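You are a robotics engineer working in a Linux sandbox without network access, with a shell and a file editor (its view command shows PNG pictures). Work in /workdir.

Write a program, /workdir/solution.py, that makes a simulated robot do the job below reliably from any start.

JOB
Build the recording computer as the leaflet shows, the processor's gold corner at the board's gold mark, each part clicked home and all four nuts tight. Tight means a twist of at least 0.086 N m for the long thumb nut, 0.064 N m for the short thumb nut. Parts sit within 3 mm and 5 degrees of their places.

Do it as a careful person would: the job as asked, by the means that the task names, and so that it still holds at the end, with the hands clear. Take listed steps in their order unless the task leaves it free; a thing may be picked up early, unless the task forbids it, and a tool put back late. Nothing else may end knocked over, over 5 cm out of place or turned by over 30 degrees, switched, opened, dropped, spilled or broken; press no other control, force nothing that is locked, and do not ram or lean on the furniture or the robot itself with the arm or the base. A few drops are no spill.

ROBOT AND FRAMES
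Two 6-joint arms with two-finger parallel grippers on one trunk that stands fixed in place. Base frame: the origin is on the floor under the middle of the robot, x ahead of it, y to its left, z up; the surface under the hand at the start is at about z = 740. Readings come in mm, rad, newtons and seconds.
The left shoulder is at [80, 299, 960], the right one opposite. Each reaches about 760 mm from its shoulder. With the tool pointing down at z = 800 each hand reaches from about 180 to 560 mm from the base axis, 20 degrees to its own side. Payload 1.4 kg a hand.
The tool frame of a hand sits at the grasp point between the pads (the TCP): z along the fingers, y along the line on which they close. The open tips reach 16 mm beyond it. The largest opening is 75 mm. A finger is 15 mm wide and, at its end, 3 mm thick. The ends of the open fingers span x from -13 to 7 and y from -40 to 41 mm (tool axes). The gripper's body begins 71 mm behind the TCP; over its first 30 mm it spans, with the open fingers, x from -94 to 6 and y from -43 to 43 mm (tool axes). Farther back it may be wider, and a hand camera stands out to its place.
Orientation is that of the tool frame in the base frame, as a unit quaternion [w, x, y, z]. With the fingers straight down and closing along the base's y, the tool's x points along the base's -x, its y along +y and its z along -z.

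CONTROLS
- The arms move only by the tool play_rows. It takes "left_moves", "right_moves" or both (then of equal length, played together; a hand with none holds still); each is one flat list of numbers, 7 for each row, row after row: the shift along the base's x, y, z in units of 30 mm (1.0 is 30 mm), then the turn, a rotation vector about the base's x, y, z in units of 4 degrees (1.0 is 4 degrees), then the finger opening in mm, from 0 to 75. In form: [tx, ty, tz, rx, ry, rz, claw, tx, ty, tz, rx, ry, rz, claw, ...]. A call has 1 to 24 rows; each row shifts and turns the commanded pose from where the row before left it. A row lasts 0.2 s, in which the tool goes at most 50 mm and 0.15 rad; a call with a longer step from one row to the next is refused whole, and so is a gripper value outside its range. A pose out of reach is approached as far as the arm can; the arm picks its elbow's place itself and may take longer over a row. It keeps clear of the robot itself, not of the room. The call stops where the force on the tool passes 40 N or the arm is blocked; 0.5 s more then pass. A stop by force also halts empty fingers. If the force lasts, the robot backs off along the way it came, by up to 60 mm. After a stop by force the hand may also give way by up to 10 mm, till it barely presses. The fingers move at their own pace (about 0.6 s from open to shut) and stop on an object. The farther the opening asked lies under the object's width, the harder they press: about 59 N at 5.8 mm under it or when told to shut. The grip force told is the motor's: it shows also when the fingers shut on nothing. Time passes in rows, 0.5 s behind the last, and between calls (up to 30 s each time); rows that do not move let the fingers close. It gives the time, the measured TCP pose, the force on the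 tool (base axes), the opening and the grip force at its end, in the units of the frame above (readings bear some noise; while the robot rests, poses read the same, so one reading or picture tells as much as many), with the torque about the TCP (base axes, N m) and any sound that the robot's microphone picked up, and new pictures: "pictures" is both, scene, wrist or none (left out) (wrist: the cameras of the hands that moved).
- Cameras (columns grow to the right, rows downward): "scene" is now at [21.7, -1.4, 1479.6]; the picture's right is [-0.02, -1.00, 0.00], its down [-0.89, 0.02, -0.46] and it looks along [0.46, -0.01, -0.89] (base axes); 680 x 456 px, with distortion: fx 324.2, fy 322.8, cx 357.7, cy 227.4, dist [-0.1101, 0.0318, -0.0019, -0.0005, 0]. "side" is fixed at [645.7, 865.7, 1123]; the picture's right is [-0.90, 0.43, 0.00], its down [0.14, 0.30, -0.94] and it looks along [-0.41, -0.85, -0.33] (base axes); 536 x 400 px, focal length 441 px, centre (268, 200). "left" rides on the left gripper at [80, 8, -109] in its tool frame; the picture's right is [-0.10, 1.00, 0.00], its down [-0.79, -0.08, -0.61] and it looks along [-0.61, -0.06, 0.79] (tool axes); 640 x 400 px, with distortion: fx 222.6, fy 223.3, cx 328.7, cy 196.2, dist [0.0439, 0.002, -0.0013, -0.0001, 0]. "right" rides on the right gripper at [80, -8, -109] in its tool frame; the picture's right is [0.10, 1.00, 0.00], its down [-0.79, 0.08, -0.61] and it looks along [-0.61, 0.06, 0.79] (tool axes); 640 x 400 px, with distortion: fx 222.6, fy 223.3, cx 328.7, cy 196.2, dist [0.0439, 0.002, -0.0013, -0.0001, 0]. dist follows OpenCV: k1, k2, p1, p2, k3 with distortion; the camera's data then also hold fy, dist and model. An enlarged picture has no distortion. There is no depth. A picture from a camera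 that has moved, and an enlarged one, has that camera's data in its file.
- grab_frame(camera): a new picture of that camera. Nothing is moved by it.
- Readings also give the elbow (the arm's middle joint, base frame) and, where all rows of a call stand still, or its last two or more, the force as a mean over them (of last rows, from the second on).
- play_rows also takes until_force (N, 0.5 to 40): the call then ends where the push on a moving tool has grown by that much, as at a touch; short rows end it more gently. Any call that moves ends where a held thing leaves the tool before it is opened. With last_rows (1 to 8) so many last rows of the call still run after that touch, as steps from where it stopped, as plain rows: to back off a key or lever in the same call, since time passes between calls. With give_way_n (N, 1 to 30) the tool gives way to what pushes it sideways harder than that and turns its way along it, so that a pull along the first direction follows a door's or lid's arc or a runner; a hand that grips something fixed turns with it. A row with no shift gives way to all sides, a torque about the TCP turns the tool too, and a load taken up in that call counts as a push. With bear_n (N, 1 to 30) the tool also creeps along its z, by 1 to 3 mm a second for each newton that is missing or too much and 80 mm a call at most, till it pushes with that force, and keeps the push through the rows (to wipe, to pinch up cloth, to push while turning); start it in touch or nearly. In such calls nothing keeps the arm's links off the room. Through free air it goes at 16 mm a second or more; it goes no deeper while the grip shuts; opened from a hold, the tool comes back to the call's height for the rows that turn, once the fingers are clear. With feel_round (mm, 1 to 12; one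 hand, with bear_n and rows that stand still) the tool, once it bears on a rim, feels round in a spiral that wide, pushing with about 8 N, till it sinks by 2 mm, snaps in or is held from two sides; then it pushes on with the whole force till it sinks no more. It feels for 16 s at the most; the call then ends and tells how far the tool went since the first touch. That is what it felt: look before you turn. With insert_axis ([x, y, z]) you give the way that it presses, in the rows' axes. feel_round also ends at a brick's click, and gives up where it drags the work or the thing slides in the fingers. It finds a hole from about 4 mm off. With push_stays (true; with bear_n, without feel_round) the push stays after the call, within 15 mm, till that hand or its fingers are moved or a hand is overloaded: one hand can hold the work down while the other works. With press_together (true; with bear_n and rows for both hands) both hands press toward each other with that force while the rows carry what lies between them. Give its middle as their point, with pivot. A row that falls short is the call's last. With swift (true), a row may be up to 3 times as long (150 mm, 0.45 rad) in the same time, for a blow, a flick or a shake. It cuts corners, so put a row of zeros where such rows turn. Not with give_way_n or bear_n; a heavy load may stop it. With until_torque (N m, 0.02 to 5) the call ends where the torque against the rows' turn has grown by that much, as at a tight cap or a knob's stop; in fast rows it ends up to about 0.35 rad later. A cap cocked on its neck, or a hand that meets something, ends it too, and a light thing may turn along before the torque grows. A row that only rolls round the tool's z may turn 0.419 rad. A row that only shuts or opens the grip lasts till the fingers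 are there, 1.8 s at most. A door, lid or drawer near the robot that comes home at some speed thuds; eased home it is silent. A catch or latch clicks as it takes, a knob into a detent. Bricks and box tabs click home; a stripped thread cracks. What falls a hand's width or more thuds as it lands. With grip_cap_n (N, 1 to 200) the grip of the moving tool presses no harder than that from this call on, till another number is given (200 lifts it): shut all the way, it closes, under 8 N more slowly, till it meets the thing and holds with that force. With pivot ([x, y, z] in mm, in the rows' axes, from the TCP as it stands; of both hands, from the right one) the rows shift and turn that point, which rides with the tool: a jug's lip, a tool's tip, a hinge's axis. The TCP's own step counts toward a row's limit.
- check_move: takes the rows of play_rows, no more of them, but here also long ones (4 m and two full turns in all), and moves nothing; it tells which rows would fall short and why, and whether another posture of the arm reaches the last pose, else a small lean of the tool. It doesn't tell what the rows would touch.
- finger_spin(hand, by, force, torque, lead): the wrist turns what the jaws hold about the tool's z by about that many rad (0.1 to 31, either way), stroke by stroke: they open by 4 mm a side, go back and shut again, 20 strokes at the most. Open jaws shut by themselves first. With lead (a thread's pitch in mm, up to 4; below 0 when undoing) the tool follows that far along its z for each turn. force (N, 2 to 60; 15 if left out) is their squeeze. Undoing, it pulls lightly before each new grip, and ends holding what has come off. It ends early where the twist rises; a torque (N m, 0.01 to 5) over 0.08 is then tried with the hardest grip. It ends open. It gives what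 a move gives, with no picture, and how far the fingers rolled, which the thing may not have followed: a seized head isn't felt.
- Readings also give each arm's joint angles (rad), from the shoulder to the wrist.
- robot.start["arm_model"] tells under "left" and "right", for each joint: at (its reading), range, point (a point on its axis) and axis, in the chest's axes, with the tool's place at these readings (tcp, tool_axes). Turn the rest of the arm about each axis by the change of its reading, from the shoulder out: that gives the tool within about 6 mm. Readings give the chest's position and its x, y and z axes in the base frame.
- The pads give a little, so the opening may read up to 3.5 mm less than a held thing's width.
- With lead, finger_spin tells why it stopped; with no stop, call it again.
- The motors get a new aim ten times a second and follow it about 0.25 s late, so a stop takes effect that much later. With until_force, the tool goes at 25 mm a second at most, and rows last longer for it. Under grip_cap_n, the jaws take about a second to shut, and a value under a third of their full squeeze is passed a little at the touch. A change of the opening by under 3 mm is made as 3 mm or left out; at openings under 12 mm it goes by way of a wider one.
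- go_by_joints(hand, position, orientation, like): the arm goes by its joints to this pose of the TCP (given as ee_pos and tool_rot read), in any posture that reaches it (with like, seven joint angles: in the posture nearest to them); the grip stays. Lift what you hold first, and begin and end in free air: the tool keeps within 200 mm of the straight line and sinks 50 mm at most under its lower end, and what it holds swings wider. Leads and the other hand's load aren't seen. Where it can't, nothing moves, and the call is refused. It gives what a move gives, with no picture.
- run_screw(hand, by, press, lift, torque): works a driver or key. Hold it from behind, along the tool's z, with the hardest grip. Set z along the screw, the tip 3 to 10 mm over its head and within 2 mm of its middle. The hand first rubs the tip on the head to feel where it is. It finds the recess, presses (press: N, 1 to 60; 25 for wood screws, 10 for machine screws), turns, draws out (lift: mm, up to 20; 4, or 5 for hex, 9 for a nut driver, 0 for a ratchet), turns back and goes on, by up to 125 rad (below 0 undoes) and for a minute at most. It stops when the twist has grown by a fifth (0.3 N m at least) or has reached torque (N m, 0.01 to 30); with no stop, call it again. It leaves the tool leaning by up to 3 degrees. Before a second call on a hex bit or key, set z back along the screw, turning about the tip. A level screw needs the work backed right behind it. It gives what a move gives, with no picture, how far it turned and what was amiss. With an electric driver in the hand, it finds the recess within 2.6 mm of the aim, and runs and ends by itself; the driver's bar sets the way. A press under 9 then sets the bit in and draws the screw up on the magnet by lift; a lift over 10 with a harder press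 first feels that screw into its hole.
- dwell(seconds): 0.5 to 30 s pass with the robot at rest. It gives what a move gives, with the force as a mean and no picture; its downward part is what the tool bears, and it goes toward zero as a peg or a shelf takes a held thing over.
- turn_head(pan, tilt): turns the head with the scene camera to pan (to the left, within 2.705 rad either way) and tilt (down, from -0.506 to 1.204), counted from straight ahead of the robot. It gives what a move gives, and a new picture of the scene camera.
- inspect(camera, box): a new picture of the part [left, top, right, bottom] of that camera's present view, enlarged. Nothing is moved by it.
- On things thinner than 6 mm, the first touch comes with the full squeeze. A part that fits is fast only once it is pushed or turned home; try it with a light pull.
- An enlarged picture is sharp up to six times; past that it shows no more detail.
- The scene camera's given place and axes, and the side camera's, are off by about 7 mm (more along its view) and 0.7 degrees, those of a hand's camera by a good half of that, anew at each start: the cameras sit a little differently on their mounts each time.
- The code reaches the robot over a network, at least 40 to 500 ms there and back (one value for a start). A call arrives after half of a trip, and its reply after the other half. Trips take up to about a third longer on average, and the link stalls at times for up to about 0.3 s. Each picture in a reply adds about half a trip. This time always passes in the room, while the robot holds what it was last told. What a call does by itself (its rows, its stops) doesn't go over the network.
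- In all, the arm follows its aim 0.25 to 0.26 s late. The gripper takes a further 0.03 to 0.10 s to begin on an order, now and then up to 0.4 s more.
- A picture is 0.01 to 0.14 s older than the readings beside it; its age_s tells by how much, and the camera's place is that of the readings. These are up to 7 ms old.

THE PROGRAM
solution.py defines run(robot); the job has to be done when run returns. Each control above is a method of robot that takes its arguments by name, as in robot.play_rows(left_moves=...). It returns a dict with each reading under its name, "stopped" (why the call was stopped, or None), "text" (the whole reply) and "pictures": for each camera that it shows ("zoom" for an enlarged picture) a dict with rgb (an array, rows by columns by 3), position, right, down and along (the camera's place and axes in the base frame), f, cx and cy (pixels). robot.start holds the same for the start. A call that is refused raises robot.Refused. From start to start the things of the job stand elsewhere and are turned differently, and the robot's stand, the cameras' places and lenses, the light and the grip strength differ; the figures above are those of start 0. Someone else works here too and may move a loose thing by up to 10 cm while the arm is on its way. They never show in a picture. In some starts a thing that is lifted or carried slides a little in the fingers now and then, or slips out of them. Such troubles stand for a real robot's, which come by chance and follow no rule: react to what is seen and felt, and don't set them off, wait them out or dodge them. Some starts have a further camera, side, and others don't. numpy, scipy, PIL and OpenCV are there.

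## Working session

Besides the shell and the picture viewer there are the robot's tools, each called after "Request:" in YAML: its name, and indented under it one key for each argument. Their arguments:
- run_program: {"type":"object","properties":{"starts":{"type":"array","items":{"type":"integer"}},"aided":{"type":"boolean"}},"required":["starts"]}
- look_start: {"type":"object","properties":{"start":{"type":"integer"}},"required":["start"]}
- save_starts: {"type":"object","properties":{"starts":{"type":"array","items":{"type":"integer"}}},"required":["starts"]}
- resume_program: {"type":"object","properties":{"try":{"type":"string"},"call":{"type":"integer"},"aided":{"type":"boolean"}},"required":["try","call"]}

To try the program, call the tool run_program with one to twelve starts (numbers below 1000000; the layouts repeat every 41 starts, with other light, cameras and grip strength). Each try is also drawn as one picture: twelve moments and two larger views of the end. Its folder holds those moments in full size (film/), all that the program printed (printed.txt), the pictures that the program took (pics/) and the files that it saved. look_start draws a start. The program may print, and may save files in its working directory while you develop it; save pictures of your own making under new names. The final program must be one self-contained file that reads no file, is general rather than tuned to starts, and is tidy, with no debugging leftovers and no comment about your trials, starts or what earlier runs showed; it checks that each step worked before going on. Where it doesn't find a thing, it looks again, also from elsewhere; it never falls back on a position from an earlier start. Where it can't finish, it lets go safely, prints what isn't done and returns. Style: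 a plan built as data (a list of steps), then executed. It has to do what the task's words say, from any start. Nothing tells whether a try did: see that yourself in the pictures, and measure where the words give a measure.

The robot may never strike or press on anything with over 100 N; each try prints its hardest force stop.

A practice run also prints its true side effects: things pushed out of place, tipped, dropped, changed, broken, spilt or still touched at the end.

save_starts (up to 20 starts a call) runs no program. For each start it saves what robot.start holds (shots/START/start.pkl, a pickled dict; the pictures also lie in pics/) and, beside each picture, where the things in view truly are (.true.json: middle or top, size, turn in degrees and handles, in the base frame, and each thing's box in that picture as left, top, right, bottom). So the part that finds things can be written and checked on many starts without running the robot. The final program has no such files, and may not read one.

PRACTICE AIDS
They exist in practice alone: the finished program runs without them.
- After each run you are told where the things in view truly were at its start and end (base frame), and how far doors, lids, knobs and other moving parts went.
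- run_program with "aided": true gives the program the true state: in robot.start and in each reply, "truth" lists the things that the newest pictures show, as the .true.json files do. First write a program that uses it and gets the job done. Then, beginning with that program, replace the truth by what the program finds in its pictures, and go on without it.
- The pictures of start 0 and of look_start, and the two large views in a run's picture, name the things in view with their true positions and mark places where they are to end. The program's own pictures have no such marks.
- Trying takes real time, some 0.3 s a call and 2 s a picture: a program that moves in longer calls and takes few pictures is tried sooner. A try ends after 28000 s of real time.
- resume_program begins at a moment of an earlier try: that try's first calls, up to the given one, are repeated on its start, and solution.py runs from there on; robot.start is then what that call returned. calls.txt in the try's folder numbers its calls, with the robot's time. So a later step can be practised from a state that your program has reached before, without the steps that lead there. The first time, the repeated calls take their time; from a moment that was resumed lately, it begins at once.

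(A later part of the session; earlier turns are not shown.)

```bash
cd /workdir; cat src/f_bench.py src/i_job.py
```

```text
from e_arm import *

HEAD = {"pan": 0.03, "tilt": 1.08}
WIDE_VIEWS = [80, 0, 560, 300], [0, 0, 640, 400]
SEEN = 0.45         # the share of its edges that has to be found for a thing to count as seen


# ---------------------------------------------------------------- what is known of the table

class Bench:
    """The things on the table and the looks by which they are kept track of. The head's camera sets the world's axes."""

    def __init__(self, rig, kinds):
        self.rig = rig
        self.kinds = kinds
        self.things = []
        self.ghosts = []            # bodies that a close look showed not to be there
        self.head = self.frame = self.rim = self.table_chart = self.board_chart = None

    def bodies(self, *but):
        return [thing.body for thing in self.things if thing not in but]

    def missing(self):
        return list((Counter(self.kinds) - Counter(thing.kind for thing in self.things)).elements())

    def on_table(self, points, margin):
        """Which points lie among the things that stood on the table, and so surely over it."""
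        return (points[:, :2] @ self.rim[:, :2].T + self.rim[:, 2]).max(1) < -margin

    def move_frame(self, pose):
        self.frame.pose = self.board_chart.frame = flat(*pose[:2, 3], yaw_of(pose))
        for thing in self.things:
            if thing.seat is not None:
                thing.pose = self.frame.pose @ thing.seat

    def holder(self):
        return next((arm for arm in self.rig.arms if arm.held), None)

    def head_view(self, points):
        """An enlarged picture of these points by the head's camera."""
        shot = self.rig.inspect("scene", self.rig.lenses["scene"].box(apply(inv(self.head), points), 2))
        screens = [body for arm in self.rig.arms for body in arm.bodies(arm.pose, arm.width)] + [(TRUNK, np.eye(4))]
        return Picture(shot["rgb"], shot["f"], (shot["cx"], shot["cy"]), self.head, screens)

    def follow_frame(self):
        """Makes sure that the frame lies where it did, or follows it if it has slid."""
        frame = self.frame
        pose, share, _ = fit(FRAME.shape, frame.pose, [self.head_view(frame.surround(0))], self.bodies(frame),
                             spread((0.01, 0.01, 2), (5, 5, 0.02)), (6, 3, 1.5, 1))
        LOG("  frame %.2f" % share, ST(frame.pose, pose))
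        if share < 0.6 * SEEN:
            raise Astray("the frame has moved")
        if np.dot(apart(pose, frame.pose), (1, 2.5)) > 0.7:
            self.move_frame(pose)

    def panorama(self):
        """The whole table at the head camera's sharpest."""
        lens = self.rig.lenses["scene"]
        grid = np.array(list(itertools.product(np.arange(150, 781, 30), np.arange(-660, 721, 30), (TABLE, TABLE + 60))))
        pixels = lens.pixels(apply(inv(self.head), grid))
        pixels = pixels[((pixels > 0) & (pixels < lens.size)).all(1)]
        width, height = (math.ceil(v / 6) for v in lens.size)
        tiles = []
        for top in range(int(pixels[:, 1].min()), int(pixels[:, 1].max()) - 8, height - 6):
            columns = pixels[(pixels[:, 1] >= top) & (pixels[:, 1] < top + height), 0]
            count = math.ceil((np.ptp(columns) - 8) / (width - 8))
            for left in np.linspace(columns.min(), columns.max() - width, count).astype(int).tolist():
                shot = self.rig.inspect("scene", [left, top, left + width, top + height])
                tiles.append(Picture(shot["rgb"], shot["f"], (shot["cx"], shot["cy"]), self.head))
        whole = mosaic(tiles)
        whole.screens = [(TRUNK, np.eye(4))]
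        return whole

    def first_view(self):
        """Turns the head to the table, finds the frame and levels the world's axes by it."""
        self.head = camera_pose(self.rig.call("turn_head", **HEAD)["pictures"]["scene"])
        self.rig.call("dwell", seconds=2)
        picture = self.panorama()
        found = Finder(picture, []).find(FRAME)
        if not found:
            raise Trouble("the frame is not to be seen")
        self.frame = Thing(FRAME, flat(*found.pose[:2, 3], yaw_of(found.pose)), Rest(-Z, 8.6, 0.1, 0.2))
        self.head = picture.pose = self.frame.pose @ inv(found.pose) @ self.head
        self.board_chart = Chart([picture], self.frame.pose, pm(122), pm(122), BOARD_TOP, 0.5, 16)
        return picture

    def later_view(self):
        """Looks again, and finds the frame again."""
        picture = self.panorama()
        found = Finder(picture, []).near(FRAME, self.frame.middle, 200, [self.frame.rest])
        if found and found.score > 0.35:
            self.move_frame(found.pose)
        return picture

    def survey(self):
        """Finds all loose things anew with the head's camera and charts the table."""
        picture = self.later_view() if self.frame else self.first_view()
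        fixed = [thing for thing in self.things[1:] if thing.seat is not None or any(arm.held is thing for arm in self.rig.arms)
                 or thing.kind in self.kinds and TRUNK.hides(picture.eye, thing.middle[None])[0]]
        fixed = [self.frame] + fixed
        former, self.things = [thing for thing in self.things if thing not in fixed], list(fixed)
        finder = Finder(picture, self.bodies(), self.ghosts)
        x = max(self.frame.pose[0, 3] + 280, 640)
        foot = finder.find(LEAFLET_FOOT, [np.array([x, 0, TABLE])], 220, 0.3)
        self.things.append(Thing(LEAFLET, foot.pose if foot else flat(x - 40, 0, 0), LEAFLET.rests[0]))
        finder.bodies.append(self.things[-1].body)
        parts = finder.parts(self.missing(), former)
        self.things += parts + finder.furniture(self.frame, parts, former)
        if self.rim is None:
            feet = [thing.middle[None] for thing in self.things] + [apply(self.frame.pose, FRAME.shape.corners[0] * 0.9)]
            self.rim = ConvexHull(np.vstack(feet)[:, :2]).equations
        self.table_chart = Chart([picture], np.eye(4), (130, 860), (-700, 760), TABLE, 1.0, 36)
        self.table_chart.forget(picture, self.bodies() + picture.screens)
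        LOG("survey", [(t.kind.name, round(t.score, 2)) for t in self.things if 0 < t.score < 0.6], "missing", [k.name for k in self.missing()])
        SHOT(picture.cut(np.array([[160, -560, 740], [160, 600, 740], [760, 620, 740], [760, -550, 740]]), 1.0), self.bodies(), "survey")

    def look(self, arm):
        """A picture by a hand's camera; it also tells the arm where it truly is."""
        pictures, doubt = functools.cache(lambda k: arm.picture(WIDE_VIEWS[k])), arm.doubt
        for reach, k in itertools.product(sorted({float(np.clip(3 * doubt, 5, 40)), 40.0}), (0, 1)):
            picture = pictures(k)
            picture.pose = arm.pose @ arm.mount
            count, cover = locate(picture, [self.table_chart, self.board_chart], self.bodies(), reach, 4, 15)
            before = arm.pose  # dev
            placed = count >= (25 if reach > 12 else 10) and arm.calibration.observe(
                arm.mount, picture.pose, 2 * cover + np.linalg.inv(spread(0.04, 0.15)))
            LOG("  look", arm.hand, round(doubt, 1), round(reach), "full" * k, count, placed, ST(before, arm.pose))
            if placed:
                break
        arm.update()
        picture = pictures(0)
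        picture.pose, picture.screens = arm.pose @ arm.mount, finger_bodies(arm.pose, arm.width)
        return picture

    def sight(self, arm, thing, mm):
        """Fits a resting thing, known to about so many mm, to a close-up; True if it is there."""
        picture = arm.close_up(thing.surround(2 * mm + 4))
        rests = [rest for rest in thing.kind.rests if thing.kind.folds == 0 and (rest.down == thing.rest.down).all()]
        tries, blur = [], np.linalg.inv(spread(0.1 * arm.doubt, 0.6 * arm.doubt))
        for rest in rests if thing.rest in rests else [thing.rest]:
            way = thing.middle - thing.eye
            other = Thing(thing.kind, shift(*way * (rest.height - thing.rest.height) / way[2]) @ thing.pose, rest)
            prior = np.linalg.inv(np.linalg.inv(other.slack(np.degrees(mm / thing.kind.shape.ball()[1]), mm)) + blur)
            guess = other.settled() if rest.mm < 2 else other.pose
            pose, share = recognise([picture], thing.kind.shape, guess, self.bodies(thing), prior)
            tries.append((share - 0.04 * apart(guess, pose)[0] / mm, share, pose, rest))
        _, share, pose, rest = max(tries, key=lambda entry: entry[0])
        LOG("  sight", thing.kind.name, [(round(t[0], 2), round(t[1], 2)) for t in tries], rest.height, ST(thing.pose, pose))
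        SHOT(picture, [(thing.kind.shape, pose)], "sight")
        if share > SEEN:
            thing.pose, thing.rest, thing.eye = pose, rest, picture.eye
        return share > SEEN

    def sight_held(self, arm, giver, guess, mm):
        """The pose of the thing in the giver's hand, as the other arm sees it."""
        thing = giver.held
        picture = arm.close_up(thing.surround(2 * mm + 4, guess))
        picture.screens += hand_bodies(guess @ inv(giver.hold), giver.width)
        pose, share = recognise([picture], thing.kind.shape, guess, [], spread_in(arm.pose @ shift(z=30), guess, 0.4 * mm, mm))
        LOG("  sight held %.2f" % share, ST(guess, pose))
        SHOT(picture, [(thing.kind.shape, pose)], "air")
        if share < SEEN:
            raise Trouble(f"the {thing.kind.name} is not to be made out in the other hand")
        return pose

    def seek(self, picture, thing):
        """Looks for a thing round its last place; it is struck off if it is not found."""
        finder = Finder(picture, self.bodies(thing))
        found = finder.find(thing.kind, [finder.behind(thing.middle)], 45) or finder.find(thing.kind, least=0.55)
        LOG("  seek", thing.kind.name, found and (round(found.score, 2), ST(thing.pose, found.pose)))
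        SHOT(picture, [(found or thing).body], "seek")
        if not found:
            self.ghosts.append(thing.body)
        self.things.remove(thing)
        self.things += [found] if found else []
        return found

    def check_hold(self, arm, pictures):
        """Fits the held thing to pictures, as it was taken or as it may have slipped."""
        thing, tool = arm.held, arm.pose
        shape, others = thing.kind.shape, self.bodies(thing)
        taken, doubt, width = arm.grasped
        guess = tool @ taken

        def slack(degrees, mm):
            return spread_in(tool @ shift(z=10), guess, (0.4, degrees, 0.4), (mm, 0.25, mm))

        pose, share, _ = fit(shape, thing.pose, pictures, others, slack(doubt, 0.7 + doubt / 2), (2, 1.2, 0.7), guess)
        slipped, better = recognise(pictures, shape, guess, others, slack(4, 3))
        if better < 1.2 * SEEN:
            slipped, better = max((slipped, better), recognise(pictures, shape, guess, others, slack(12, 7)), key=lambda entry: entry[1])
        pads = inv(pose) @ tool @ shift(z=10)
        margin = min(0.03 + np.dot(apart(pose @ pads, slipped @ pads), (0.018, 0.006)), 0.15)
        LOG("  hold %.2f %.2f" % (share, better), ST(taken, inv(tool) @ pose), ST(taken, inv(tool) @ slipped), "SLIP" if better > share + margin else "")
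        if better > share + margin:
            pose, share, arm.grasped = slipped, better, (inv(tool) @ slipped, 1.0, width)
        arm.hold = inv(tool) @ pose
        arm.update()
        for picture in pictures: SHOT(picture, [thing.body, self.frame.body], "hold")  # dev
        if share < 0.7 * SEEN:
            raise Trouble(f"the {thing.kind.name} is not to be made out in the hand")

    def views(self, arm, points):
        """Close-ups of a spot on the frame by the hand and the head, and the frame's pose as that hand sees it."""
        wide, close, head = self.look(arm), arm.close_up(points), self.head_view(points)
        pose, share, _ = fit(FRAME.shape, self.frame.pose, [wide, close], self.bodies(self.frame),
                             spread((0.1, 0.1, 0.5), (1, 1, 0.3)), (2, 1, 0.6))
        LOG("  views %.2f" % share, ST(self.frame.pose, pose))
        if share < 0.6 * SEEN:
            raise Astray("the frame has moved")
        head.pose = pose @ inv(self.frame.pose) @ self.head
        return [close, head], pose

    def measure(self, arm, thing, seat, degrees, mm):
        """The pose, relative to its seat, of a part that has been let go on the frame; None if it is not there."""
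        pictures, frame = self.views(arm, thing.surround(10))
        guess = frame @ inv(self.frame.pose) @ thing.pose
        pose, share = recognise(pictures, thing.kind.shape, guess, self.bodies(thing), spread(degrees, mm))
        LOG("  measure %.2f" % share, ST(frame @ seat, pose))
        for picture in pictures: SHOT(picture, [(thing.kind.shape, pose)], "measure")  # dev
        return inv(frame @ seat) @ pose if share > 0.8 * SEEN else None
from h_skills import *


# ---------------------------------------------------------------- the plan

@dataclass(eq=False)
class Step:
    name: str
    skill: callable
    kind: Kind
    seat: np.ndarray            # the part's final pose in the frame
    rise: float                 # mm over its seat at which it first meets something
    clicks: bool = False
    thread: float = 0.0         # mm by which it is screwed down


PLAN = [
    Step("seat the processor", Worker.fit, PROCESSOR, shift(0, 50, 30.9), 3.5),
    Step("seat the heat sink", Worker.fit, HEAT_SINK, shift(0, 50, 36.6), 17),
    *(Step(f"screw on long nut {n}", Worker.tighten, LONG_NUT, shift(x, y, 43.6), 13.7, thread=4.5)
      for n, (x, y) in enumerate(STUDS, 1)),
    Step("click in the fan", Worker.fit, FAN, shift(0, 50, 73), 5, True),
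    *(Step(f"click in memory stick {n}", Worker.fit, MEMORY, shift(x, y, 26.5), 6, True)
      for n, (x, y) in enumerate(MEMORY_SLOTS, 1)),
    Step("click in the chip cooler", Worker.fit, CHIP_COOLER, shift(82, -82, 26.4), 5, True),
    Step("click in the graphics card", Worker.fit, GRAPHICS, shift(*POSTS[0], 29.9), 10, True),
    Step("click in the sound card", Worker.fit, SOUND, shift(*POSTS[1], 29.9), 10, True),
    *(Step(f"screw on short nut {n}", Worker.tighten, SHORT_NUT, shift(x, y, 92.8), 9.2, thread=4.2)
      for n, (x, y) in enumerate(POSTS, 1)),
    *(Step(f"click in drive {n}", Worker.fit, DRIVE, shift(x, y, 13) @ turn(Z * PI), 20, True)
      for n, (x, y) in enumerate(BAYS, 1)),
]
TRIES = 8
TRIES = 4  # dev


def next_step(worker, left):
    """The next step; of like parts, the one that goes in farthest away, so that the others are not in its way."""
    return max((step for step in left if step.kind is left[0].kind), key=lambda step: (worker.bench.frame.pose @ step.seat)[0, 3])


def carry_out(worker, step):
    """Does a step, and tries it again in another way when it goes wrong."""
    worker.spoiled, last = [], None
    for _ in range(TRIES):
        try:
            if last:
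                worker.recover(last)
            return step.skill(worker, step)
        except Trouble as trouble:
            LOG("TROUBLE", type(trouble).__name__, trouble)
            last = trouble
    raise last


def withdraw(worker):
    """Puts down what is held and takes the hands clear."""
    for arm in sorted(worker.rig.arms, key=lambda arm: not arm.held):
        try:
            if arm.held and arm.has_hold():
                worker.lay_aside(arm)
            worker.park(arm)
        except Trouble as trouble:
            print(f"The {arm.hand} arm stays where it is: {trouble}.")


def run(robot):
    # final: worker, left = Worker(robot, [step.kind for step in PLAN]), list(PLAN)
    worker, left = RESUME(robot, lambda spy: Worker(spy, [step.kind for step in PLAN]), PLAN)  # dev
    try:
        if len(left) == len(PLAN) and not worker.bench.frame:  # dev
            worker.prepare()  # dev
        # final: worker.prepare()
        while left:
            step = next_step(worker, left)
            MARK((worker, [PLAN.index(step) for step in left]), step.name)
            try:  # dev
                carry_out(worker, step)  # dev
            except Trouble as trouble:  # dev
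                print("FAILED", step.name, trouble)  # dev
                LOG("FAILED", step.name)
                withdraw(worker)  # dev
            # final: carry_out(worker, step)
            left.remove(step)
    except Trouble as trouble:
        print(f"Given up: {trouble}. Not done: {', '.join(step.name for step in left)}.")
    withdraw(worker)
    if not left:
        print("The computer is built.")
```

```bash
cd /workdir; cat src/g_planning.py
```

```text
from f_bench import *

HOVER = 30.0        # mm between a grasp and the pose from which it is approached
ROOMY = 30.0        # mm that a travelling hand keeps from all things
SURROUNDINGS = [(TABLE_TOP, np.eye(4)), (TRUNK, np.eye(4))]
MEETING_PLACES = np.array([axes(*R.T, place) for place in ((360, 0, 960), (430, 0, 940))
                           for R in Rotation.random(1500, random_state=0).as_matrix()])


# ---------------------------------------------------------------- planning who takes a part how

def opening_for(grasp, gap=4.0):
    return min(75.0, grasp.width + 2 * gap)


def free_spots(bench, thing):
    """Places with room for a thing, well within what surely is table."""
    grid = np.array(list(itertools.product(np.arange(220, 600, 20), np.arange(-460, 461, 20), [TABLE + 8])))
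    free = np.min([(apply(inv(T), grid) @ planes[:, :3].T + planes[:, 3]).max(1)
                   for shape, T in bench.bodies(thing) for planes, _, _ in shape.solids], 0)
    good = bench.on_table(grid, 10) & (free > thing.kind.shape.ball()[1] + 18)
    chosen = set()
    for aim in ((330, -330), (330, 330), (260, 0), (300, -150), (300, 150), (420, -250), (420, 250), (430, -400)):
        fault = norm(grid[good, :2] - aim, axis=1) - 2 * np.minimum(free[good], 90)
        chosen |= {tuple(grid[good][fault.argmin(), :2])} if good.any() else set()
    return sorted(chosen)


def viewpoint(bench, point, *but):
    """An arm and a pose from which its camera sees a point, or the things there, from close by; None if there is none."""
    options = [(arm, downward(yaw, tilt, point) @ shift(50, 0, -back), tilt + back / 400) for arm in bench.rig.arms
               for yaw in rad(np.arange(0, 360, 30)) for tilt in (0, 0.35, 0.7) for back in (125, 175)]
    options = [(fault - 3 * min(arm.calibration.room(T), 0.3), arm, T) for arm, T, fault in options if arm.calibration.room(T) > 0.08]
    obstacles, screens = bench.bodies() + SURROUNDINGS, SURROUNDINGS[1:] + (bench.bodies(*but) if but else [])
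    return next(((arm, T) for _, arm, T in sorted(options, key=lambda option: option[0])
                 if clearance(arm.bodies(T, 75), obstacles, 25) > 20
                 and not hidden(screens, (T @ arm.mount)[:3, 3], np.array([point if but else point - 25 * X]))[0]), None)


@dataclass(eq=False)
class Stance:
    """An arm with a grasp on a part that is in some place."""
    arm: Arm
    grasp: Grasp
    place: np.ndarray           # the part's pose
    likeness: np.ndarray        # the turn of the part in which the grasp is meant
    cost: float = 0.0
    in_air: bool = False

    @property
    def tool(self):
        return self.place @ self.likeness @ self.grasp.pose

    @property
    def way(self):
        """The direction from which the tool comes and in which it goes."""
        return -self.tool[:3, 2] if self.in_air else Z

    def away(self, mm):
        return shift(*mm * self.way)

    def lift(self, kind):
        return min(lift_for(self.tool, (kind.shape, self.place), self.way), HOVER if self.in_air else 3 * HOVER)


class Planner:
    """Finds stances that bring a part to its seat: take, put, and in between set down and take again, or hand over."""

    def __init__(self, bench, thing, seat, rise, spoiled=(), least=1.0):
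        self.bench = bench
        self.thing = thing
        self.kind = thing.kind
        self.rise = rise
        self.spoiled = spoiled
        self.least = least          # the gap (mm) that the fingers have to keep
        self.obstacles = SURROUNDINGS + [other.body for other in bench.things if other is not thing and not (
            other.kind is PIN_BOARD and clearance([thing.body], [other.body], 0) < -4)]
        self.holds = list(itertools.product(bench.rig.arms, self.kind.grasps))
        self.places = {"start": thing.pose[None], "seat": seat[None], "air": MEETING_PLACES, "table": self.spots()}
        self.costs = functools.cache(self.costs)
        self.checked = functools.cache(self.checked)
        self.tipped = functools.cache(self.tipped)
        self.link = functools.cache(self.link)

    def spots(self):
        """Poses in which the part may be set down."""
        rests = [rest for rest in self.kind.rests if rest.height == 0 and self.kind not in (MEMORY, DRIVE)
                 and (self.kind.folds == 0 or rest.down[2] < -0.99 or self.kind in (GRAPHICS, SOUND) and not rest.rare)]
        poses = [shift(*spot) @ self.kind.resting(rest, yaw) for spot in free_spots(self.bench, self.thing) for rest in rests
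                 for yaw in rad(np.arange(0, 360 / ((self.kind.folds or 360) if abs(rest.down[2]) > 0.99 else 1), 30))]
        return np.array(poses).reshape(-1, 4, 4)

    def costs(self, hold, where):
        """What a hold costs in each place and likeness, going by reach and tilt alone."""
        arm, grasp = hold
        tools = self.places[where][:, None] @ (self.kind.likenesses[:1 if where == "air" else None] @ grasp.pose)
        room = arm.calibration.room(tools)
        if where == "air":
            room = np.minimum(room, arm.calibration.room(tools @ shift(z=-1.5 * HOVER)))
            cost = 3 * np.maximum(0.5 - room, 0) + np.maximum(tools[..., 2, 2], 0)
        else:
            room = np.minimum(room, arm.calibration.room(shift(z=HOVER + self.rise * (where == "seat")) @ tools) + 0.02)
            tilt = np.arccos(np.clip(-tools[..., 2, 2], -1, 1))
            cost = 5 * np.maximum(0.2 - room, 0) + (0.7 if where != "seat" else 2.0 if self.kind.folds else 5.0) * tilt ** 2
            cost += 3 * abs(tools[..., 2, 1]) * (self.kind.folds == 0)
            low = (tools[..., 2, :3] @ np.vstack(PALM.corners).T).min(-1) + tools[..., 2, 3]
            room = np.where((tilt > 1.6) | (low < TABLE + 6), 0, room)
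        return np.where(room > 0.04, cost, np.inf)

    def tightness(self, stance, rise=0.0, grace=0.0):
        """What the tight spots of a stance cost; infinite if the hand would keep less than the least gap."""
        gap, least, top = np.inf, self.least - grace, max(HOVER + rise, stance.lift(self.kind) + 0.4 * HOVER)
        if stance.arm.calibration.room(stance.away(top) @ stance.tool) < 0.01 - grace / 50:
            return np.inf
        for mm in (0, 0.5 * HOVER, top):
            bodies = stance.arm.bodies(stance.away(mm) @ stance.tool, opening_for(stance.grasp, 3))
            gap = min(gap, clearance(bodies[:2], self.obstacles, 5) + (0.8 if mm == 0 else 0))
            gap = min(gap, (clearance(bodies[2:], self.obstacles, 10) - 1.5) / 1.7) if gap >= least else gap
            if gap < least or stance.in_air and clearance(bodies + [(self.kind.shape, stance.place)], self.obstacles, 30) < 30:
                return np.inf
        return 1.5 / max(gap, 1) - 0.3 + 2 * max(1 - gap, 0)

    def opening(self, stance):
        """The opening that leaves the fingers about as much room inside as outside."""
        gaps = {gap: clearance(finger_bodies(stance.tool, opening_for(stance.grasp, gap)), self.obstacles, 6) for gap in (7, 5.5, 4)}
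        return opening_for(stance.grasp, next(gap for gap in gaps if gaps[gap] > min(gap - 2, gaps[4] - 0.3)))

    def blindness(self, stance):
        """What it costs that other things hide the part from the hand's camera."""
        wire = self.kind.shape.wire
        points = apply(stance.place, wire[np.linspace(0, len(wire) - 1, 60).astype(int)])
        points = points[points[:, 2] >= np.median(points[:, 2]) - 1]
        eye = (stance.away(0.7 * HOVER) @ stance.tool @ stance.arm.mount)[:3, 3]
        return 12 * max(hidden(self.obstacles[1:], eye, points).mean() - 0.3, 0) ** 2 / 0.49

    def checked(self, hold, where, place, likeness):
        """The stance with all its costs, or None if it would touch something."""
        stance = Stance(*hold, self.places[where][place], self.kind.likenesses[likeness], in_air=where == "air")
        stance.cost = self.costs(hold, where)[place, likeness] + self.tightness(stance, self.rise * (where == "seat"))
        stance.cost += self.blindness(stance) if where in ("start", "table") and stance.cost < np.inf else 0
        stance.cost += sum(3.0 for arm, T in self.spoiled if arm is stance.arm and max(apart(T, stance.tool)) < 12)
        return stance if stance.cost < np.inf else None

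    def ends(self, where, holds):
        """The best stance of each hold at the start or the seat, cheapest first."""
        best = []
        for hold in holds:
            costs, stances = self.costs(hold, where)[0], []
            for likeness in np.argsort(costs)[:np.isfinite(costs).sum()]:
                if all(stance.cost > costs[likeness] + 0.1 for stance in stances):
                    stances += filter(None, [self.checked(hold, where, 0, likeness)])
            best += sorted(stances, key=lambda stance: stance.cost)[:1]
        return sorted(best, key=lambda stance: stance.cost + stance.grasp.cost)

    def set_down(self, giver, taker):
        """Stances in which one hold sets the part down and another takes it."""
        costs = [self.costs(hold, "table") for hold in (giver, taker)]
        total = costs[0].min(1, initial=np.inf) + costs[1].min(1, initial=np.inf)
        for place in np.argsort(total)[:min(8, np.isfinite(total).sum())]:
            pair = [next(filter(None, (self.checked(hold, "table", place, likeness)
                                       for likeness in np.argsort(cost[place])[:4] if cost[place, likeness] < np.inf)), None)
                    for hold, cost in zip((giver, taker), costs)]
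            if all(pair):
                return 2.0 + pair[0].cost + pair[1].cost, pair

    def tipped(self, hold):
        """A short nut may be let go tipped a little, and falls into its rest; so a hold may pass for these."""
        arm, grasp = hold
        turns = [about((0, 0, 12), turn(Y * rad(angle))) for angle in (-15, 15) if self.kind is SHORT_NUT]
        return [(arm, Grasp(grasp.pose @ T, grasp.width, grasp.cost)) for T in turns]

    def hand_over(self, giver, taker):
        """Stances in which one hand passes the part to the other."""
        options = []
        for likeness in self.kind.likenesses[::1 if self.kind.folds else 3]:
            hold = taker[0], Grasp(likeness @ taker[1].pose, taker[1].width, 0)
            hands = [hand_bodies(grasp.pose, opening_for(grasp, 6)) for _, grasp in (giver, hold)]
            gap = clearance([hands[0][2]], hands[1], 32) / 4
            gap = min(gap, clearance([hands[1][2]], hands[0][:2], 32) / 4) if gap > 3 else gap
            gap = min(gap, clearance(hands[0][:2], hands[1][:2], 8)) if gap > 3 else gap
            if gap > 3:
                total = (self.costs(giver, "air") + self.costs(hold, "air"))[:, 0]
                for place in np.argsort(total)[:min(3, np.isfinite(total).sum())]:
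                    pair = [self.checked(one, "air", place, 0) for one in (giver, hold)]
                    if all(pair) and clearance(*(s.arm.bodies(s.tool, 20)[2:] for s in pair), 20) > 12:
                        pair[1] = Stance(*taker, pair[1].place, likeness, pair[1].cost, True)
                        options.append((2.5 + 8 / gap + pair[0].cost + pair[1].cost, pair))
                        break
        return min(options, key=lambda option: option[0], default=None)

    def link(self, giver, taker):
        """The cheapest way, and its cost, for the part to pass from one hold to another."""
        options = [self.set_down(giver, taker)]
        options += [] if options[0] else [self.set_down(hold, taker) for hold in self.tipped(giver)]
        options += [self.hand_over(giver, taker)] if giver[0] is not taker[0] and self.kind is not SHORT_NUT else []
        return min(filter(None, options), key=lambda option: option[0], default=None)

    def route(self, holder=None):
        """The cost and the stances, in pairs for taking the part and for putting it; no stances if there is no way."""
        if holder:
            hold = holder, Grasp(inv(holder.hold), holder.grasped[2] + 1, 0)
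            firsts, lasts = [Stance(*hold, self.thing.pose, np.eye(4))], self.ends("seat", self.holds + [hold])
        else:
            firsts, lasts = self.ends("start", self.holds), self.ends("seat", self.holds)
        pairs = [(a.cost + a.grasp.cost + b.cost + 2 * b.grasp.cost, a, b) for a in firsts for b in lasts]
        pairs.sort(key=lambda entry: entry[0])
        cost, best = min(((cost, [a, b]) for cost, a, b in pairs if (a.arm, a.grasp) == (b.arm, b.grasp)),
                         key=lambda entry: entry[0], default=(np.inf, None))
        for count, (ends, a, b) in enumerate(pairs):
            if ends + 2.5 > cost or count > (300 if best else 1500):
                break
            link = self.link((a.arm, a.grasp), (b.arm, b.grasp))
            if link and ends + link[0] < cost:
                cost, best = ends + link[0], [a, *link[1], b]
        order = np.random.default_rng(0).random(len(self.holds)) + [grasp.cost for _, grasp in self.holds]
        for (ends, a, b), k in itertools.product(pairs[:1] + pairs[1:60:12], np.argsort(order)):
            if ends + 7 > cost:
                break
            one = self.link((a.arm, a.grasp), self.holds[k])
            two = one and ends + one[0] + 3 < cost and self.link(self.holds[k], (b.arm, b.grasp))
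            if two and ends + one[0] + two[0] < cost:
                cost, best = ends + one[0] + two[0], [a, *one[1], *two[1], b]
        return cost, best

    def stroke(self):
        """The stance from which a seated nut is best turned clockwise, and through what angle; None if there is none."""
        def longest(good):
            runs = [next(n for n in range(15) if n == 14 or not good((first - n) % 24)) for first in range(24)]
            return max(runs), int(np.argmax(runs))

        def roomy(hold):
            return hold[0].calibration.room(self.places["seat"] @ self.kind.likenesses @ hold[1].pose) > 0.1

        def worth(hold, run):
            return run - 3 * self.costs(hold, "seat")[0].min() - 10 * hold[1].cost - 5 * any(
                arm is hold[0] for arm, _ in self.spoiled)

        free = {hold: roomy(hold) & np.isfinite(self.costs(hold, "seat")[0]) for hold in self.holds}
        bounds = {hold: longest(lambda k: free[hold][k])[0] for hold in self.holds}
        best = -np.inf, None
        for hold in sorted((hold for hold in bounds if bounds[hold] > 2), key=lambda hold: -worth(hold, bounds[hold])):
            if worth(hold, bounds[hold]) > best[0]:
                run, first = longest(lambda k: free[hold][k] and self.checked(hold, "seat", 0, k))
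                if run > 2 and worth(hold, run) > best[0]:
                    best = worth(hold, run), (self.checked(hold, "seat", 0, first), rad(15) * (run - 1))
        return best[1]


# ---------------------------------------------------------------- planning the way of an arm

def find_way(arm, target, obstacles):
    """Joint angles along a way to the target that keeps more clear of all things the farther it is from its ends."""
    calibration, rng = arm.calibration, np.random.default_rng(0)
    first, last = calibration.q, calibration.joints(target)

    @functools.cache
    def place_and_gap(*q):
        T = calibration.true_pose(q=np.array(q))
        movers = arm.bodies(T) + ([(arm.held.kind.shape, T @ arm.hold)] if arm.held else [])
        gap = min(clearance(movers, obstacles + SURROUNDINGS[1:], ROOMY), 0.4 * clearance(movers, SURROUNDINGS[:1], ROOMY / 0.4))
        return T[:3, 3], min(gap, 3 * fold(arm.side, np.array(q), T))

    def clear(q, roomy, rate):
        place, gap = place_and_gap(*q)
        ends = [place_and_gap(*end) for end in (first, last)]
        return gap >= min(roomy, *(min(0.7 * room, room) - 0.5 + rate * norm((place - end) * (1, 1, 0.15)) for end, room in ends))

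    def stretch(a, b):
        count = max(1, math.ceil((abs(b - a) @ (450, 450, 350, 250, 200, 120)) / 45))
        return [a + (b - a) * k / count for k in range(1, count + 1)]

    def slowed(way):
        """The way with more steps where it is narrow."""
        counts = [1 + int(min(place_and_gap(*a)[1], place_and_gap(*b)[1]) < 16) for a, b in zip(way, way[1:])]
        return [a + (b - a) * (k + 1) / count for a, b, count in zip(way, way[1:], counts) for k in range(count)]

    backed = [T for end in (arm.pose, target) for mm in (40, 90, 150) for T in (shift(z=mm) @ end, end @ shift(z=-mm))]
    backed = [calibration.joints(T) for T in backed if calibration.room(T) > 0.02]
    for width, *need in ((0, ROOMY, 0.2), (0.2, ROOMY, 0.2), (0, 20, 0.1), (0.35, 20, 0.1), (0.2, 12, 0.05), (0.5, 12, 0.05), (0.3, 8, 0)):
        candidates = backed + [first + (last - first) * rng.random() + width * (rng.normal(size=6) - (0, 1, 0, 0, 0, 0))
                               for _ in range(30 if width else 0)]
        nodes = [first, last] + [q for q in candidates if room_of(q) > 0.02 and tool_pose(arm.side, q)[0, 3] > 150 and clear(q, *need)]
        lengths = norm((np.array(nodes)[:, None] - nodes) * (3, 3, 2, 1, 1, 0.5), axis=2) + 0.2
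        for _ in range(100):
            total, after = dijkstra(lengths, indices=1, return_predecessors=True)
            if np.isinf(total[0]):
                break
            chain = [0]
            while chain[-1] != 1:
                chain.append(after[chain[-1]])
            legs = list(zip(chain, chain[1:]))
            blocked = next(((a, b) for a, b in legs if not all(clear(q, *need) for q in stretch(nodes[a], nodes[b])[:-1])), None)
            if not blocked:
                return slowed([first] + [q for a, b in legs for q in stretch(nodes[a], nodes[b])])
            lengths[blocked] = lengths[blocked[::-1]] = np.inf
    raise Trouble(f"there is no clear way for the {arm.hand} arm")
```

```bash
cd /workdir; cat src/h_skills.py
```

```text
from g_planning import *

CALIBRATION_VIEWS = [(0.5, 0, (330, 330, 950)), (-0.5, 0.3, (420, 400, 930)), (1.2, 0, (360, 200, 930)), (0.5, 0, (330, 330, 950))]
SEARCH_SPOTS = [(175, y) for y in (-330, -150, -500, 330, 500, 100)] + list(itertools.product((380, 590), (-400, 400, 0)))
PITCH = 0.7         # mm that a nut sinks in a turn
FIRM = (3, 6, 9, 12, 16, 20, 24, 28)        # N with which a part is pushed, stage by stage, till it clicks
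GENTLE = FIRM[:3]
ROCKING = [(1, 0), (1, 0), (-1, 0), (-1, 0), (0, 1), (0, 1), (0, -1), (0, -1), (0, 0)]
SQUEEZE = 34.0      # N of the grip that turns a nut; the fingers slip on it at about 0.22 N m
TIGHT = 0.15        # N m at which a nut counts as tight
PECKS = [(r * np.cos(a), r * np.sin(a)) for r, a in zip([0] * 2 + [0.7] * 3 + [1.4] * 3, rad([0, 0, 0, 120, 240, 60, 180, 300]))]


# ---------------------------------------------------------------- what the hands can do

class Worker:
    """Moves, takes, seats and tightens, and checks each of these."""

    def __init__(self, robot, kinds):
        self.rig = Rig(robot)
        self.bench = Bench(self.rig, kinds)
        self.spoiled = []           # arms and tool poses with which something went wrong in the present step
        self.attempt = None         # the arm and tool pose that are being tried

    # moving

    @staticmethod
    def parking(arm):
        return downward(-0.3 * arm.side, 0.15, (215, -560 * arm.side, 1000))

    def other(self, arm):
        return self.rig.arms[arm is self.rig.arms[0]]

    def check(self, arm, reply, target=None):
        """Makes sure that a move has kept the held thing and has arrived."""
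        if arm.held and not arm.has_hold():
            raise Astray(f"the {arm.held.kind.name} has left the hand")
        if target is not None and (reply["stopped"] not in (None, "out of reach") or np.dot(apart(arm.pose, target), (1, 3)) > 18):
            arm.play([arm.reading])
            raise Trouble(f"the {arm.hand} arm did not get there: {reply['stopped']}")

    def move(self, arm, target, pace=8.0, mm=None):
        """A short, straight move; it ends within so many mm if these are given."""
        self.check(arm, arm.go(target, pace), target)
        if mm:
            arm.settle(target, mm)

    def travel(self, arm, target, opening=None, alone=True):
        """Goes to a pose on a way clear of all things; the other arm makes room first."""
        other = self.other(arm)
        if alone and not other.held:
            self.park(other)
        arm.command, arm.trail = arm.reading, np.zeros(6)
        arm.opening = arm.opening if opening is None else opening
        way = find_way(arm, target, self.bench.bodies(arm.held) + other.bodies(other.pose))
        LOG(" travel", arm.hand, len(way), target[:3, 3], "tilt %.0f" % np.degrees(np.arccos(np.clip(-target[2, 2], -1, 1))))
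        self.check(arm, arm.play([tool_pose(arm.side, q) for q in way]), target)

    def park(self, arm):
        if apart(arm.pose, self.parking(arm))[0] > 45:
            self.travel(arm, self.parking(arm), alone=False)

    # looking

    def prepare(self):
        """Clears the head's view, surveys the table and teaches each arm where it truly is."""
        for arm in self.rig.arms:
            arm.go(self.parking(arm), 36)
        self.bench.survey()
        for arm in self.rig.arms:
            for count, (yaw, tilt, (x, y, z)) in enumerate(CALIBRATION_VIEWS):
                self.travel(arm, downward(yaw * arm.side, tilt, (x, -y * arm.side, z)))
                if not count:
                    arm.find_mount()
                self.bench.look(arm)
        self.search()

    def survey(self):
        for arm in self.rig.arms:
            self.park(arm)
        self.bench.survey()

    def view(self, point, *things):
        """Takes a hand's camera to a point, or to the things there. Gives the arm and its picture."""
        found = viewpoint(self.bench, np.array(point, float), *things)
        if not found:
            return None, None
        self.travel(*found, 75)
        return found[0], self.bench.look(found[0])

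    def search(self):
        """Looks with the hands' cameras for the parts that the head has not found."""
        for spot in SEARCH_SPOTS:
            picture = self.bench.missing() and self.view((*spot, TABLE))[1]
            if picture:
                self.bench.things += Finder(picture, self.bench.bodies(), self.bench.ghosts).parts(self.bench.missing())
                SHOT(picture, self.bench.bodies(), "search")

    def sight(self, arm, thing, mm):
        """Finds a resting thing precisely with a hand's camera, and gives its pose."""
        picture = self.bench.look(arm)
        if not self.bench.sight(arm, thing, mm):
            found = self.bench.seek(picture, thing)
            trouble = Trouble if found and norm(found.middle - thing.middle) < 15 else Astray
            raise trouble(f"the {thing.kind.name} is not as it was seen")
        return thing.pose

    # taking and putting

    def take(self, thing, stance, grasp, planner):
        """Takes a thing, from its rest or from the other hand, with the tool at a pose in the thing's frame."""
        arm, giver, pose = stance.arm, self.bench.holder(), thing.pose
        self.attempt = arm, stance.tool
        lift = stance.lift(thing.kind)
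        self.travel(arm, stance.away(max(HOVER, lift + 0.4 * HOVER)) @ pose @ grasp, planner.opening(stance))
        for doubt in (5, 1.5):
            pose = self.bench.sight_held(arm, giver, pose, doubt) if giver else self.sight(arm, thing, doubt)
            actual = Stance(arm, stance.grasp, pose, grasp @ inv(stance.grasp.pose))
            if not giver and (arm.calibration.room(actual.tool) < 0 or np.isinf(planner.tightness(actual, grace=2))):
                raise Trouble(f"the {thing.kind.name} needs another grasp")
            self.move(arm, stance.away(lift) @ actual.tool, 6, 0.7 + doubt / 5)
        reply = arm.go(actual.tool, 4, until_force=16)
        LOG("  approach", round(lift), arm.opening, reply["stopped"], arm.read("force"), ST(actual.tool, arm.pose))
        if reply["stopped"] and apart(arm.pose, actual.tool)[0] > 4:
            self.move(arm, stance.away(lift) @ actual.tool)
            raise Trouble(f"the fingers met something beside the {thing.kind.name}")
        arm.settle(actual.tool, 0.7)
        arm.grip(0)
        LOG(" grip", arm.hand, arm.width, stance.grasp.width, "F", arm.read("force"), ST(pose @ grasp, arm.pose))
        if not -3.8 < arm.width - stance.grasp.width < 2.5:
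            self.let_go(arm, planner.opening(stance), stance.away(lift))
            raise Astray(f"the {thing.kind.name} was not caught")
        centred = shift(z=-12) @ inv(grasp)
        arm.hold = shift(z=12) @ nudged(centred, step_to(centred, shift(z=-12) @ inv(arm.pose) @ pose) * (0, 1, 0, 1, 0, 1))
        arm.held, arm.grasped = thing, (arm.hold, 1.0 if giver or thing.rest.mm > 2 or arm.doubt > 1.5 else 0.25, arm.width)
        if giver:
            self.let_go(giver, min(giver.width + 12, 75), shift(*-1.5 * HOVER * giver.pose[:3, 2]))
            self.park(giver)
        else:
            self.move(arm, stance.away(HOVER) @ arm.pose)
        self.check(arm, None)
        self.bench.check_hold(arm, [arm.close_up(thing.surround(8))])

    def let_go(self, arm, opening, retreat):
        """Opens the fingers and makes a move away."""
        arm.held = None
        arm.grip(opening)
        self.move(arm, retreat @ arm.pose)

    def put_down(self, arm, place):
        """Sets the held thing down on the table, turned as in a pose."""
        thing = arm.held
        place = shift(z=TABLE - apply(place, thing.kind.shape.wire)[:, 2].min()) @ place
        self.attempt = arm, place @ inv(arm.hold)
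        self.travel(arm, shift(z=HOVER) @ place @ inv(arm.hold))
        self.bench.look(arm)
        self.bench.check_hold(arm, [arm.close_up(thing.surround(8))])
        self.move(arm, shift(z=4) @ place @ inv(arm.hold), 8, 1.0)
        self.check(arm, arm.go(shift(z=-0.5) @ place @ inv(arm.hold), 1.5, until_force=12))
        self.let_go(arm, min(arm.width + 9, 75), shift(z=HOVER))
        thing.eye = thing.middle + Z
        thing.rest = min((rest for rest in thing.kind.rests if rest.height == 0), key=lambda rest: place[2, :3] @ rest.down,
                         default=thing.rest)
        thing.pose = thing.settled()

    def lay_aside(self, arm):
        """Puts the held thing down wherever that can be done."""
        thing = arm.held
        obstacles = self.bench.bodies(thing) + SURROUNDINGS
        for tilt, yaw, spot in itertools.product((0, 0.3, 0.6), (0, 0.8, -0.8), free_spots(self.bench, thing)):
            place = downward(yaw, tilt, (*spot, 0)) @ arm.hold
            place = shift(z=TABLE - apply(place, thing.kind.shape.wire)[:, 2].min()) @ place
            tool = place @ inv(arm.hold)
            if arm.calibration.room(tool) > 0.1 and clearance(arm.bodies(tool, 75), obstacles, 1) > 0:
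                return self.put_down(arm, place)
        raise Trouble(f"there is no room for the {thing.kind.name}")

    def choose(self, step):
        """The part for a step, its planner and the stances by which it gets to its seat."""
        holder, seat = self.bench.holder(), self.bench.frame.pose @ step.seat
        things = [holder.held] if holder else [t for t in self.bench.things if t.kind is step.kind and t.seat is None]
        if not things:
            self.search()
            self.bench.ghosts.clear()
            raise (Astray if step.kind in self.bench.missing() else Trouble)(f"no {step.kind.name} was in sight")
        best = np.inf, None
        for least, thing in itertools.product((1.0, -2.0), sorted(things, key=lambda thing: norm(thing.middle - seat[:3, 3]))):
            if best[0] < (2.5 if least > 0 else np.inf):
                break
            planner = Planner(self.bench, thing, seat, step.rise, self.spoiled, least)
            cost, stances = planner.route(holder)
            best = (cost, (thing, planner, stances)) if cost < best[0] else best
        LOG("route %.1f" % best[0], best[1] and [s.arm.hand[0] + "a" * s.in_air + "%.0f" % np.degrees(np.arccos(np.clip(-s.tool[2, 2], -1, 1))) for s in best[1][2]])
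        if best[1]:
            return best[1]
        if holder:
            self.lay_aside(holder)
        else:
            arm, _ = self.view(things[0].middle, things[0])
            if arm:
                self.sight(arm, things[0], 5)
        raise Trouble(f"the {step.kind.name} cannot be brought to its place as it lies")

    def fetch(self, step):
        """Gets the part for a step into the hand that will seat it. Gives that arm and the part's pose in the frame."""
        thing, planner, stances = self.choose(step)
        frame, planned = self.bench.frame.pose, thing.pose
        for take, put in zip(stances[::2], stances[1::2]):
            grasp = inv(planned) @ take.tool
            if take.arm.held is not thing:
                self.take(thing, take, grasp, planner)
            planned = put.tool @ inv(grasp)
            self.attempt = put.arm, put.tool
            if put is stances[-1]:
                return put.arm, inv(frame) @ planned
            if put.in_air:
                self.travel(put.arm, planned @ inv(put.arm.hold))
            else:
                self.put_down(put.arm, planned)
                thing.pose = planned = put.place
                thing.rest = min((rest for rest in thing.kind.rests if rest.height == 0), key=lambda rest: planned[2, :3] @ rest.down)

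    # seating

    def align(self, arm, seat, rise):
        """Brings the held part just over its seat. Gives the seat's pose as that arm sees it."""
        thing = arm.held
        foot = thing.kind.shape.wire
        self.bench.follow_frame()
        self.travel(arm, shift(z=rise + HOVER) @ self.bench.frame.pose @ seat @ inv(arm.hold))
        for _ in range(5):
            pictures, frame = self.bench.views(arm, np.vstack([thing.surround(6), thing.surround(2, self.bench.frame.pose @ seat)]))
            self.bench.check_hold(arm, pictures)
            target = shift(z=rise + 3) @ frame @ seat
            miss = norm((apply(thing.pose, foot) - apply(target, foot)) * (1, 1, 0.4), axis=1).max()
            LOG("  miss %.2f" % miss, ST(target, thing.pose))
            if arm.calibration.room(target @ inv(arm.hold)) < 0:
                raise Trouble(f"the {thing.kind.name} has turned in the hand")
            if miss > 2.5:
                self.move(arm, target @ inv(arm.hold), 6, 0.8)
            else:
                arm.settle(target @ inv(arm.hold), 0.5)
                break
        return frame @ seat

    def sink(self, arm, level, step):
        """Lowers the held part towards a level of the tool, at first only just past the rim; True if it got down."""
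        rim = step.rise - step.thread
        last = (min(rim - 2, 4), 9 if rim < 8 else 3.5) if step.clicks else (-1.5, min(0.4 * rim, 3.5) + 1.5)
        for depth, allowed in [(rim - 5.5, 3.2)] * (rim > 8) + [last]:
            if arm.pose[2, 3] - level[2, 3] > depth + 1:
                self.check(arm, arm.go(shift(z=depth) @ level, 2, until_force=12))
            LOG(" lower", "h %.1f" % (arm.pose[2, 3] - level[2, 3]), "F", arm.read("force"), arm.read("wrist_torque") * 10, ST(level, arm.pose), self.rig.sounds)
            if arm.pose[2, 3] - level[2, 3] > depth + allowed:
                return False
        return True

    def rock(self, arm, level, pushes):
        """Pushes the held part down with each of the forces and rocks it a little, till it clicks. True if it did."""
        height, sideways = max(arm.pose[2, 3] - level[2, 3], 0), (level @ arm.hold)[:3, :2]
        for push in pushes:
            base = shift(z=height - min(push / 6, 2, height)) @ level
            reply = arm.play([arm.command_for(base, min(push / 2, 4) * sideways @ way - push * Z) for way in ROCKING])
            LOG("  press", push, arm.read("force"), arm.read("wrist_torque") * 10, ST(level, arm.pose), self.rig.sounds, reply["stopped"])
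            if reply["stopped"] or "snap" in self.rig.sounds:
                break
        base = shift(z=0.5) @ level if "snap" in self.rig.sounds else base
        self.check(arm, arm.play([arm.command_for(base, -push * share * Z * (not reply["stopped"])) for share in (1, 0.7, 0.4, 0.15, 0)]))
        return "snap" in self.rig.sounds

    def insert(self, arm, level, step):
        """Brings the held part from just over its seat down to a level of the tool. True if it got home."""
        self.rig.sounds = ""
        if not self.sink(arm, level, step):
            if self.rock(arm, level, GENTLE):
                return True
            if not self.sink(arm, level, step):
                return False
        return bool(step.thread) or self.rock(arm, level, FIRM if step.clicks else GENTLE) or not step.clicks

    def fit(self, step):
        """Fetches a part and seats it, aiming a little aside if it does not go in; a nut is only put on its stud."""
        arm, seat = self.fetch(step)
        thing, rested = arm.held, shift(z=step.thread)
        for x, y in PECKS:
            level = rested @ self.align(arm, shift(x, y) @ seat, step.rise) @ inv(arm.hold)
            if self.insert(arm, level, step):
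                break
            self.move(arm, shift(z=step.rise + 12) @ level, 4)
            arm.grasped = arm.hold, 1.0, arm.grasped[2]
        else:
            raise Trouble(f"the {thing.kind.name} does not go home")
        self.let_go(arm, min(arm.grasped[2] + 8, 75), shift(z=max(HOVER, lift_for(arm.pose, thing.body))))
        thing.seat, thing.pose = rested @ seat, self.bench.frame.pose @ rested @ seat
        self.bench.follow_frame()
        self.confirm(arm, thing, step)

    def confirm(self, arm, thing, step):
        """Checks by eye that a part that has been let go sits in its seat; if not, it counts as loose again."""
        off = self.bench.measure(arm, thing, thing.seat, 1.5, 1.5)
        if off is None and not step.clicks:
            self.bench.things.remove(thing)
            raise Astray(f"the {thing.kind.name} is not in its seat")
        aside, height, lean = (4, 4, 6) if step.clicks else (2, 3 if step.thread else 1.6, 4)
        if off is not None and (norm(off[:2, 3]) > aside or not -4 < off[2, 3] < height or off[2, 2] < np.cos(rad(lean))):
            thing.pose, thing.seat, thing.eye = thing.pose @ off, None, thing.middle + Z
            thing.rest = Rest(-Z, thing.pose[2, 3] - TABLE, 2, 2.5)
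            raise Trouble(f"the {thing.kind.name} sits askew")

    # screwing

    def stroke(self, arm, poses, axis):
        """Grips a nut at the first of the poses, turns it through them and lets go. True if it resisted."""
        arm.grip(0, SQUEEZE)
        if not 15 < arm.width < 21.5:
            self.let_go(arm, 28, shift(z=HOVER))
            raise Astray("the nut is not between the fingers")
        reply = arm.follow(poses[1:], until_torque=TIGHT)
        twist = arm.read("wrist_torque")[2] + np.cross(arm.pose[:3, 3] - axis, arm.read("force"))[2] / 1000
        LOG("  stroke %.2f" % twist, "F", arm.read("force"), arm.width, ST(poses[-1], arm.pose), self.rig.sounds, reply["stopped"])
        arm.grip(28)
        return twist > TIGHT or reply["stopped"] not in (None, "out of reach")

    def wind(self, arm, poses, axis, turns):
        """Turns a nut, stroke by stroke, till it resists twice in a row or for so many turns. Gives them and whether it did."""
        made, resisted = 0.0, 0
        while True:
            resisted = resisted + 1 if self.stroke(arm, poses, axis) else 0
            reached = int(np.argmin([apart(arm.pose, pose)[1] for pose in poses]))
            made += reached * apart(*poses[:2])[1] / 360
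            if resisted > 1 or made > turns:
                return made, resisted > 0
            self.check(arm, arm.follow(poses[reached::-1]), poses[0])

    def tighten(self, step):
        """Screws a nut down till the fingers slip on it, and checks that it has sunk onto its seat."""
        nut = next((thing for thing in self.bench.things if thing.kind is step.kind and thing.seat is not None
                    and apart(thing.seat, step.seat)[0] < 12), None)
        if not nut:
            self.fit(step)
            return self.tighten(step)
        self.bench.follow_frame()
        frame, seat = self.bench.frame.pose, step.seat
        found = Planner(self.bench, nut, frame @ seat, 0, self.spoiled).stroke()
        if not found:
            raise Trouble("there is no room to turn the nut")
        (stance, span), height = found, nut.seat[2, 3] - seat[2, 3]
        arm, self.attempt = stance.arm, (stance.arm, stance.tool)
        arc = [inv(frame) @ about((frame @ seat)[:3, 3], turn(Z * -a)) @ stance.tool
               for a in np.linspace(0, span, math.ceil(span / 0.14) + 1)]
        LOG("strokes", arm.hand, round(np.degrees(span)), height)
        for _ in range(3):
            self.travel(arm, shift(z=HOVER) @ frame @ arc[0], 28)
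            frame = self.bench.views(arm, nut.surround(15))[1]
            self.move(arm, frame @ arc[0], 6, 1.0)
            arm.trail = np.zeros(6)
            turns, resisted = self.wind(arm, [frame @ tool for tool in arc], (frame @ seat)[:3, 3], max(height, 0) / PITCH + 2)
            self.move(arm, shift(z=HOVER) @ arm.pose)
            self.bench.follow_frame()
            nut.seat = shift(z=max(height - turns * PITCH, 0) / 2) @ seat
            nut.pose = self.bench.frame.pose @ nut.seat
            off = self.bench.measure(arm, nut, seat, 0.3, (0.2, 0.2, 2.5))
            if off is None:
                self.bench.things.remove(nut)
                raise Astray("the nut has left its stud")
            if off[2, 3] < 1.8 and (resisted or height < 1.8):
                nut.seat = seat
                return
            height, nut.seat = off[2, 3], shift(z=off[2, 3]) @ seat
        raise Trouble("the nut does not get tight")

    # coming back from trouble

    def recover(self, trouble):
        """Brings hands and knowledge into a state from which a step can be tried again."""
        self.spoiled += [self.attempt] if self.attempt else []
        self.attempt = None
        for arm in self.rig.arms:
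            if arm.held and not arm.has_hold():
                self.bench.things.remove(arm.held)
                arm.held = None
            if not arm.held and arm.opening == 0:
                arm.grip(arm.width + 10)
        if isinstance(trouble, Astray):
            self.survey()
```

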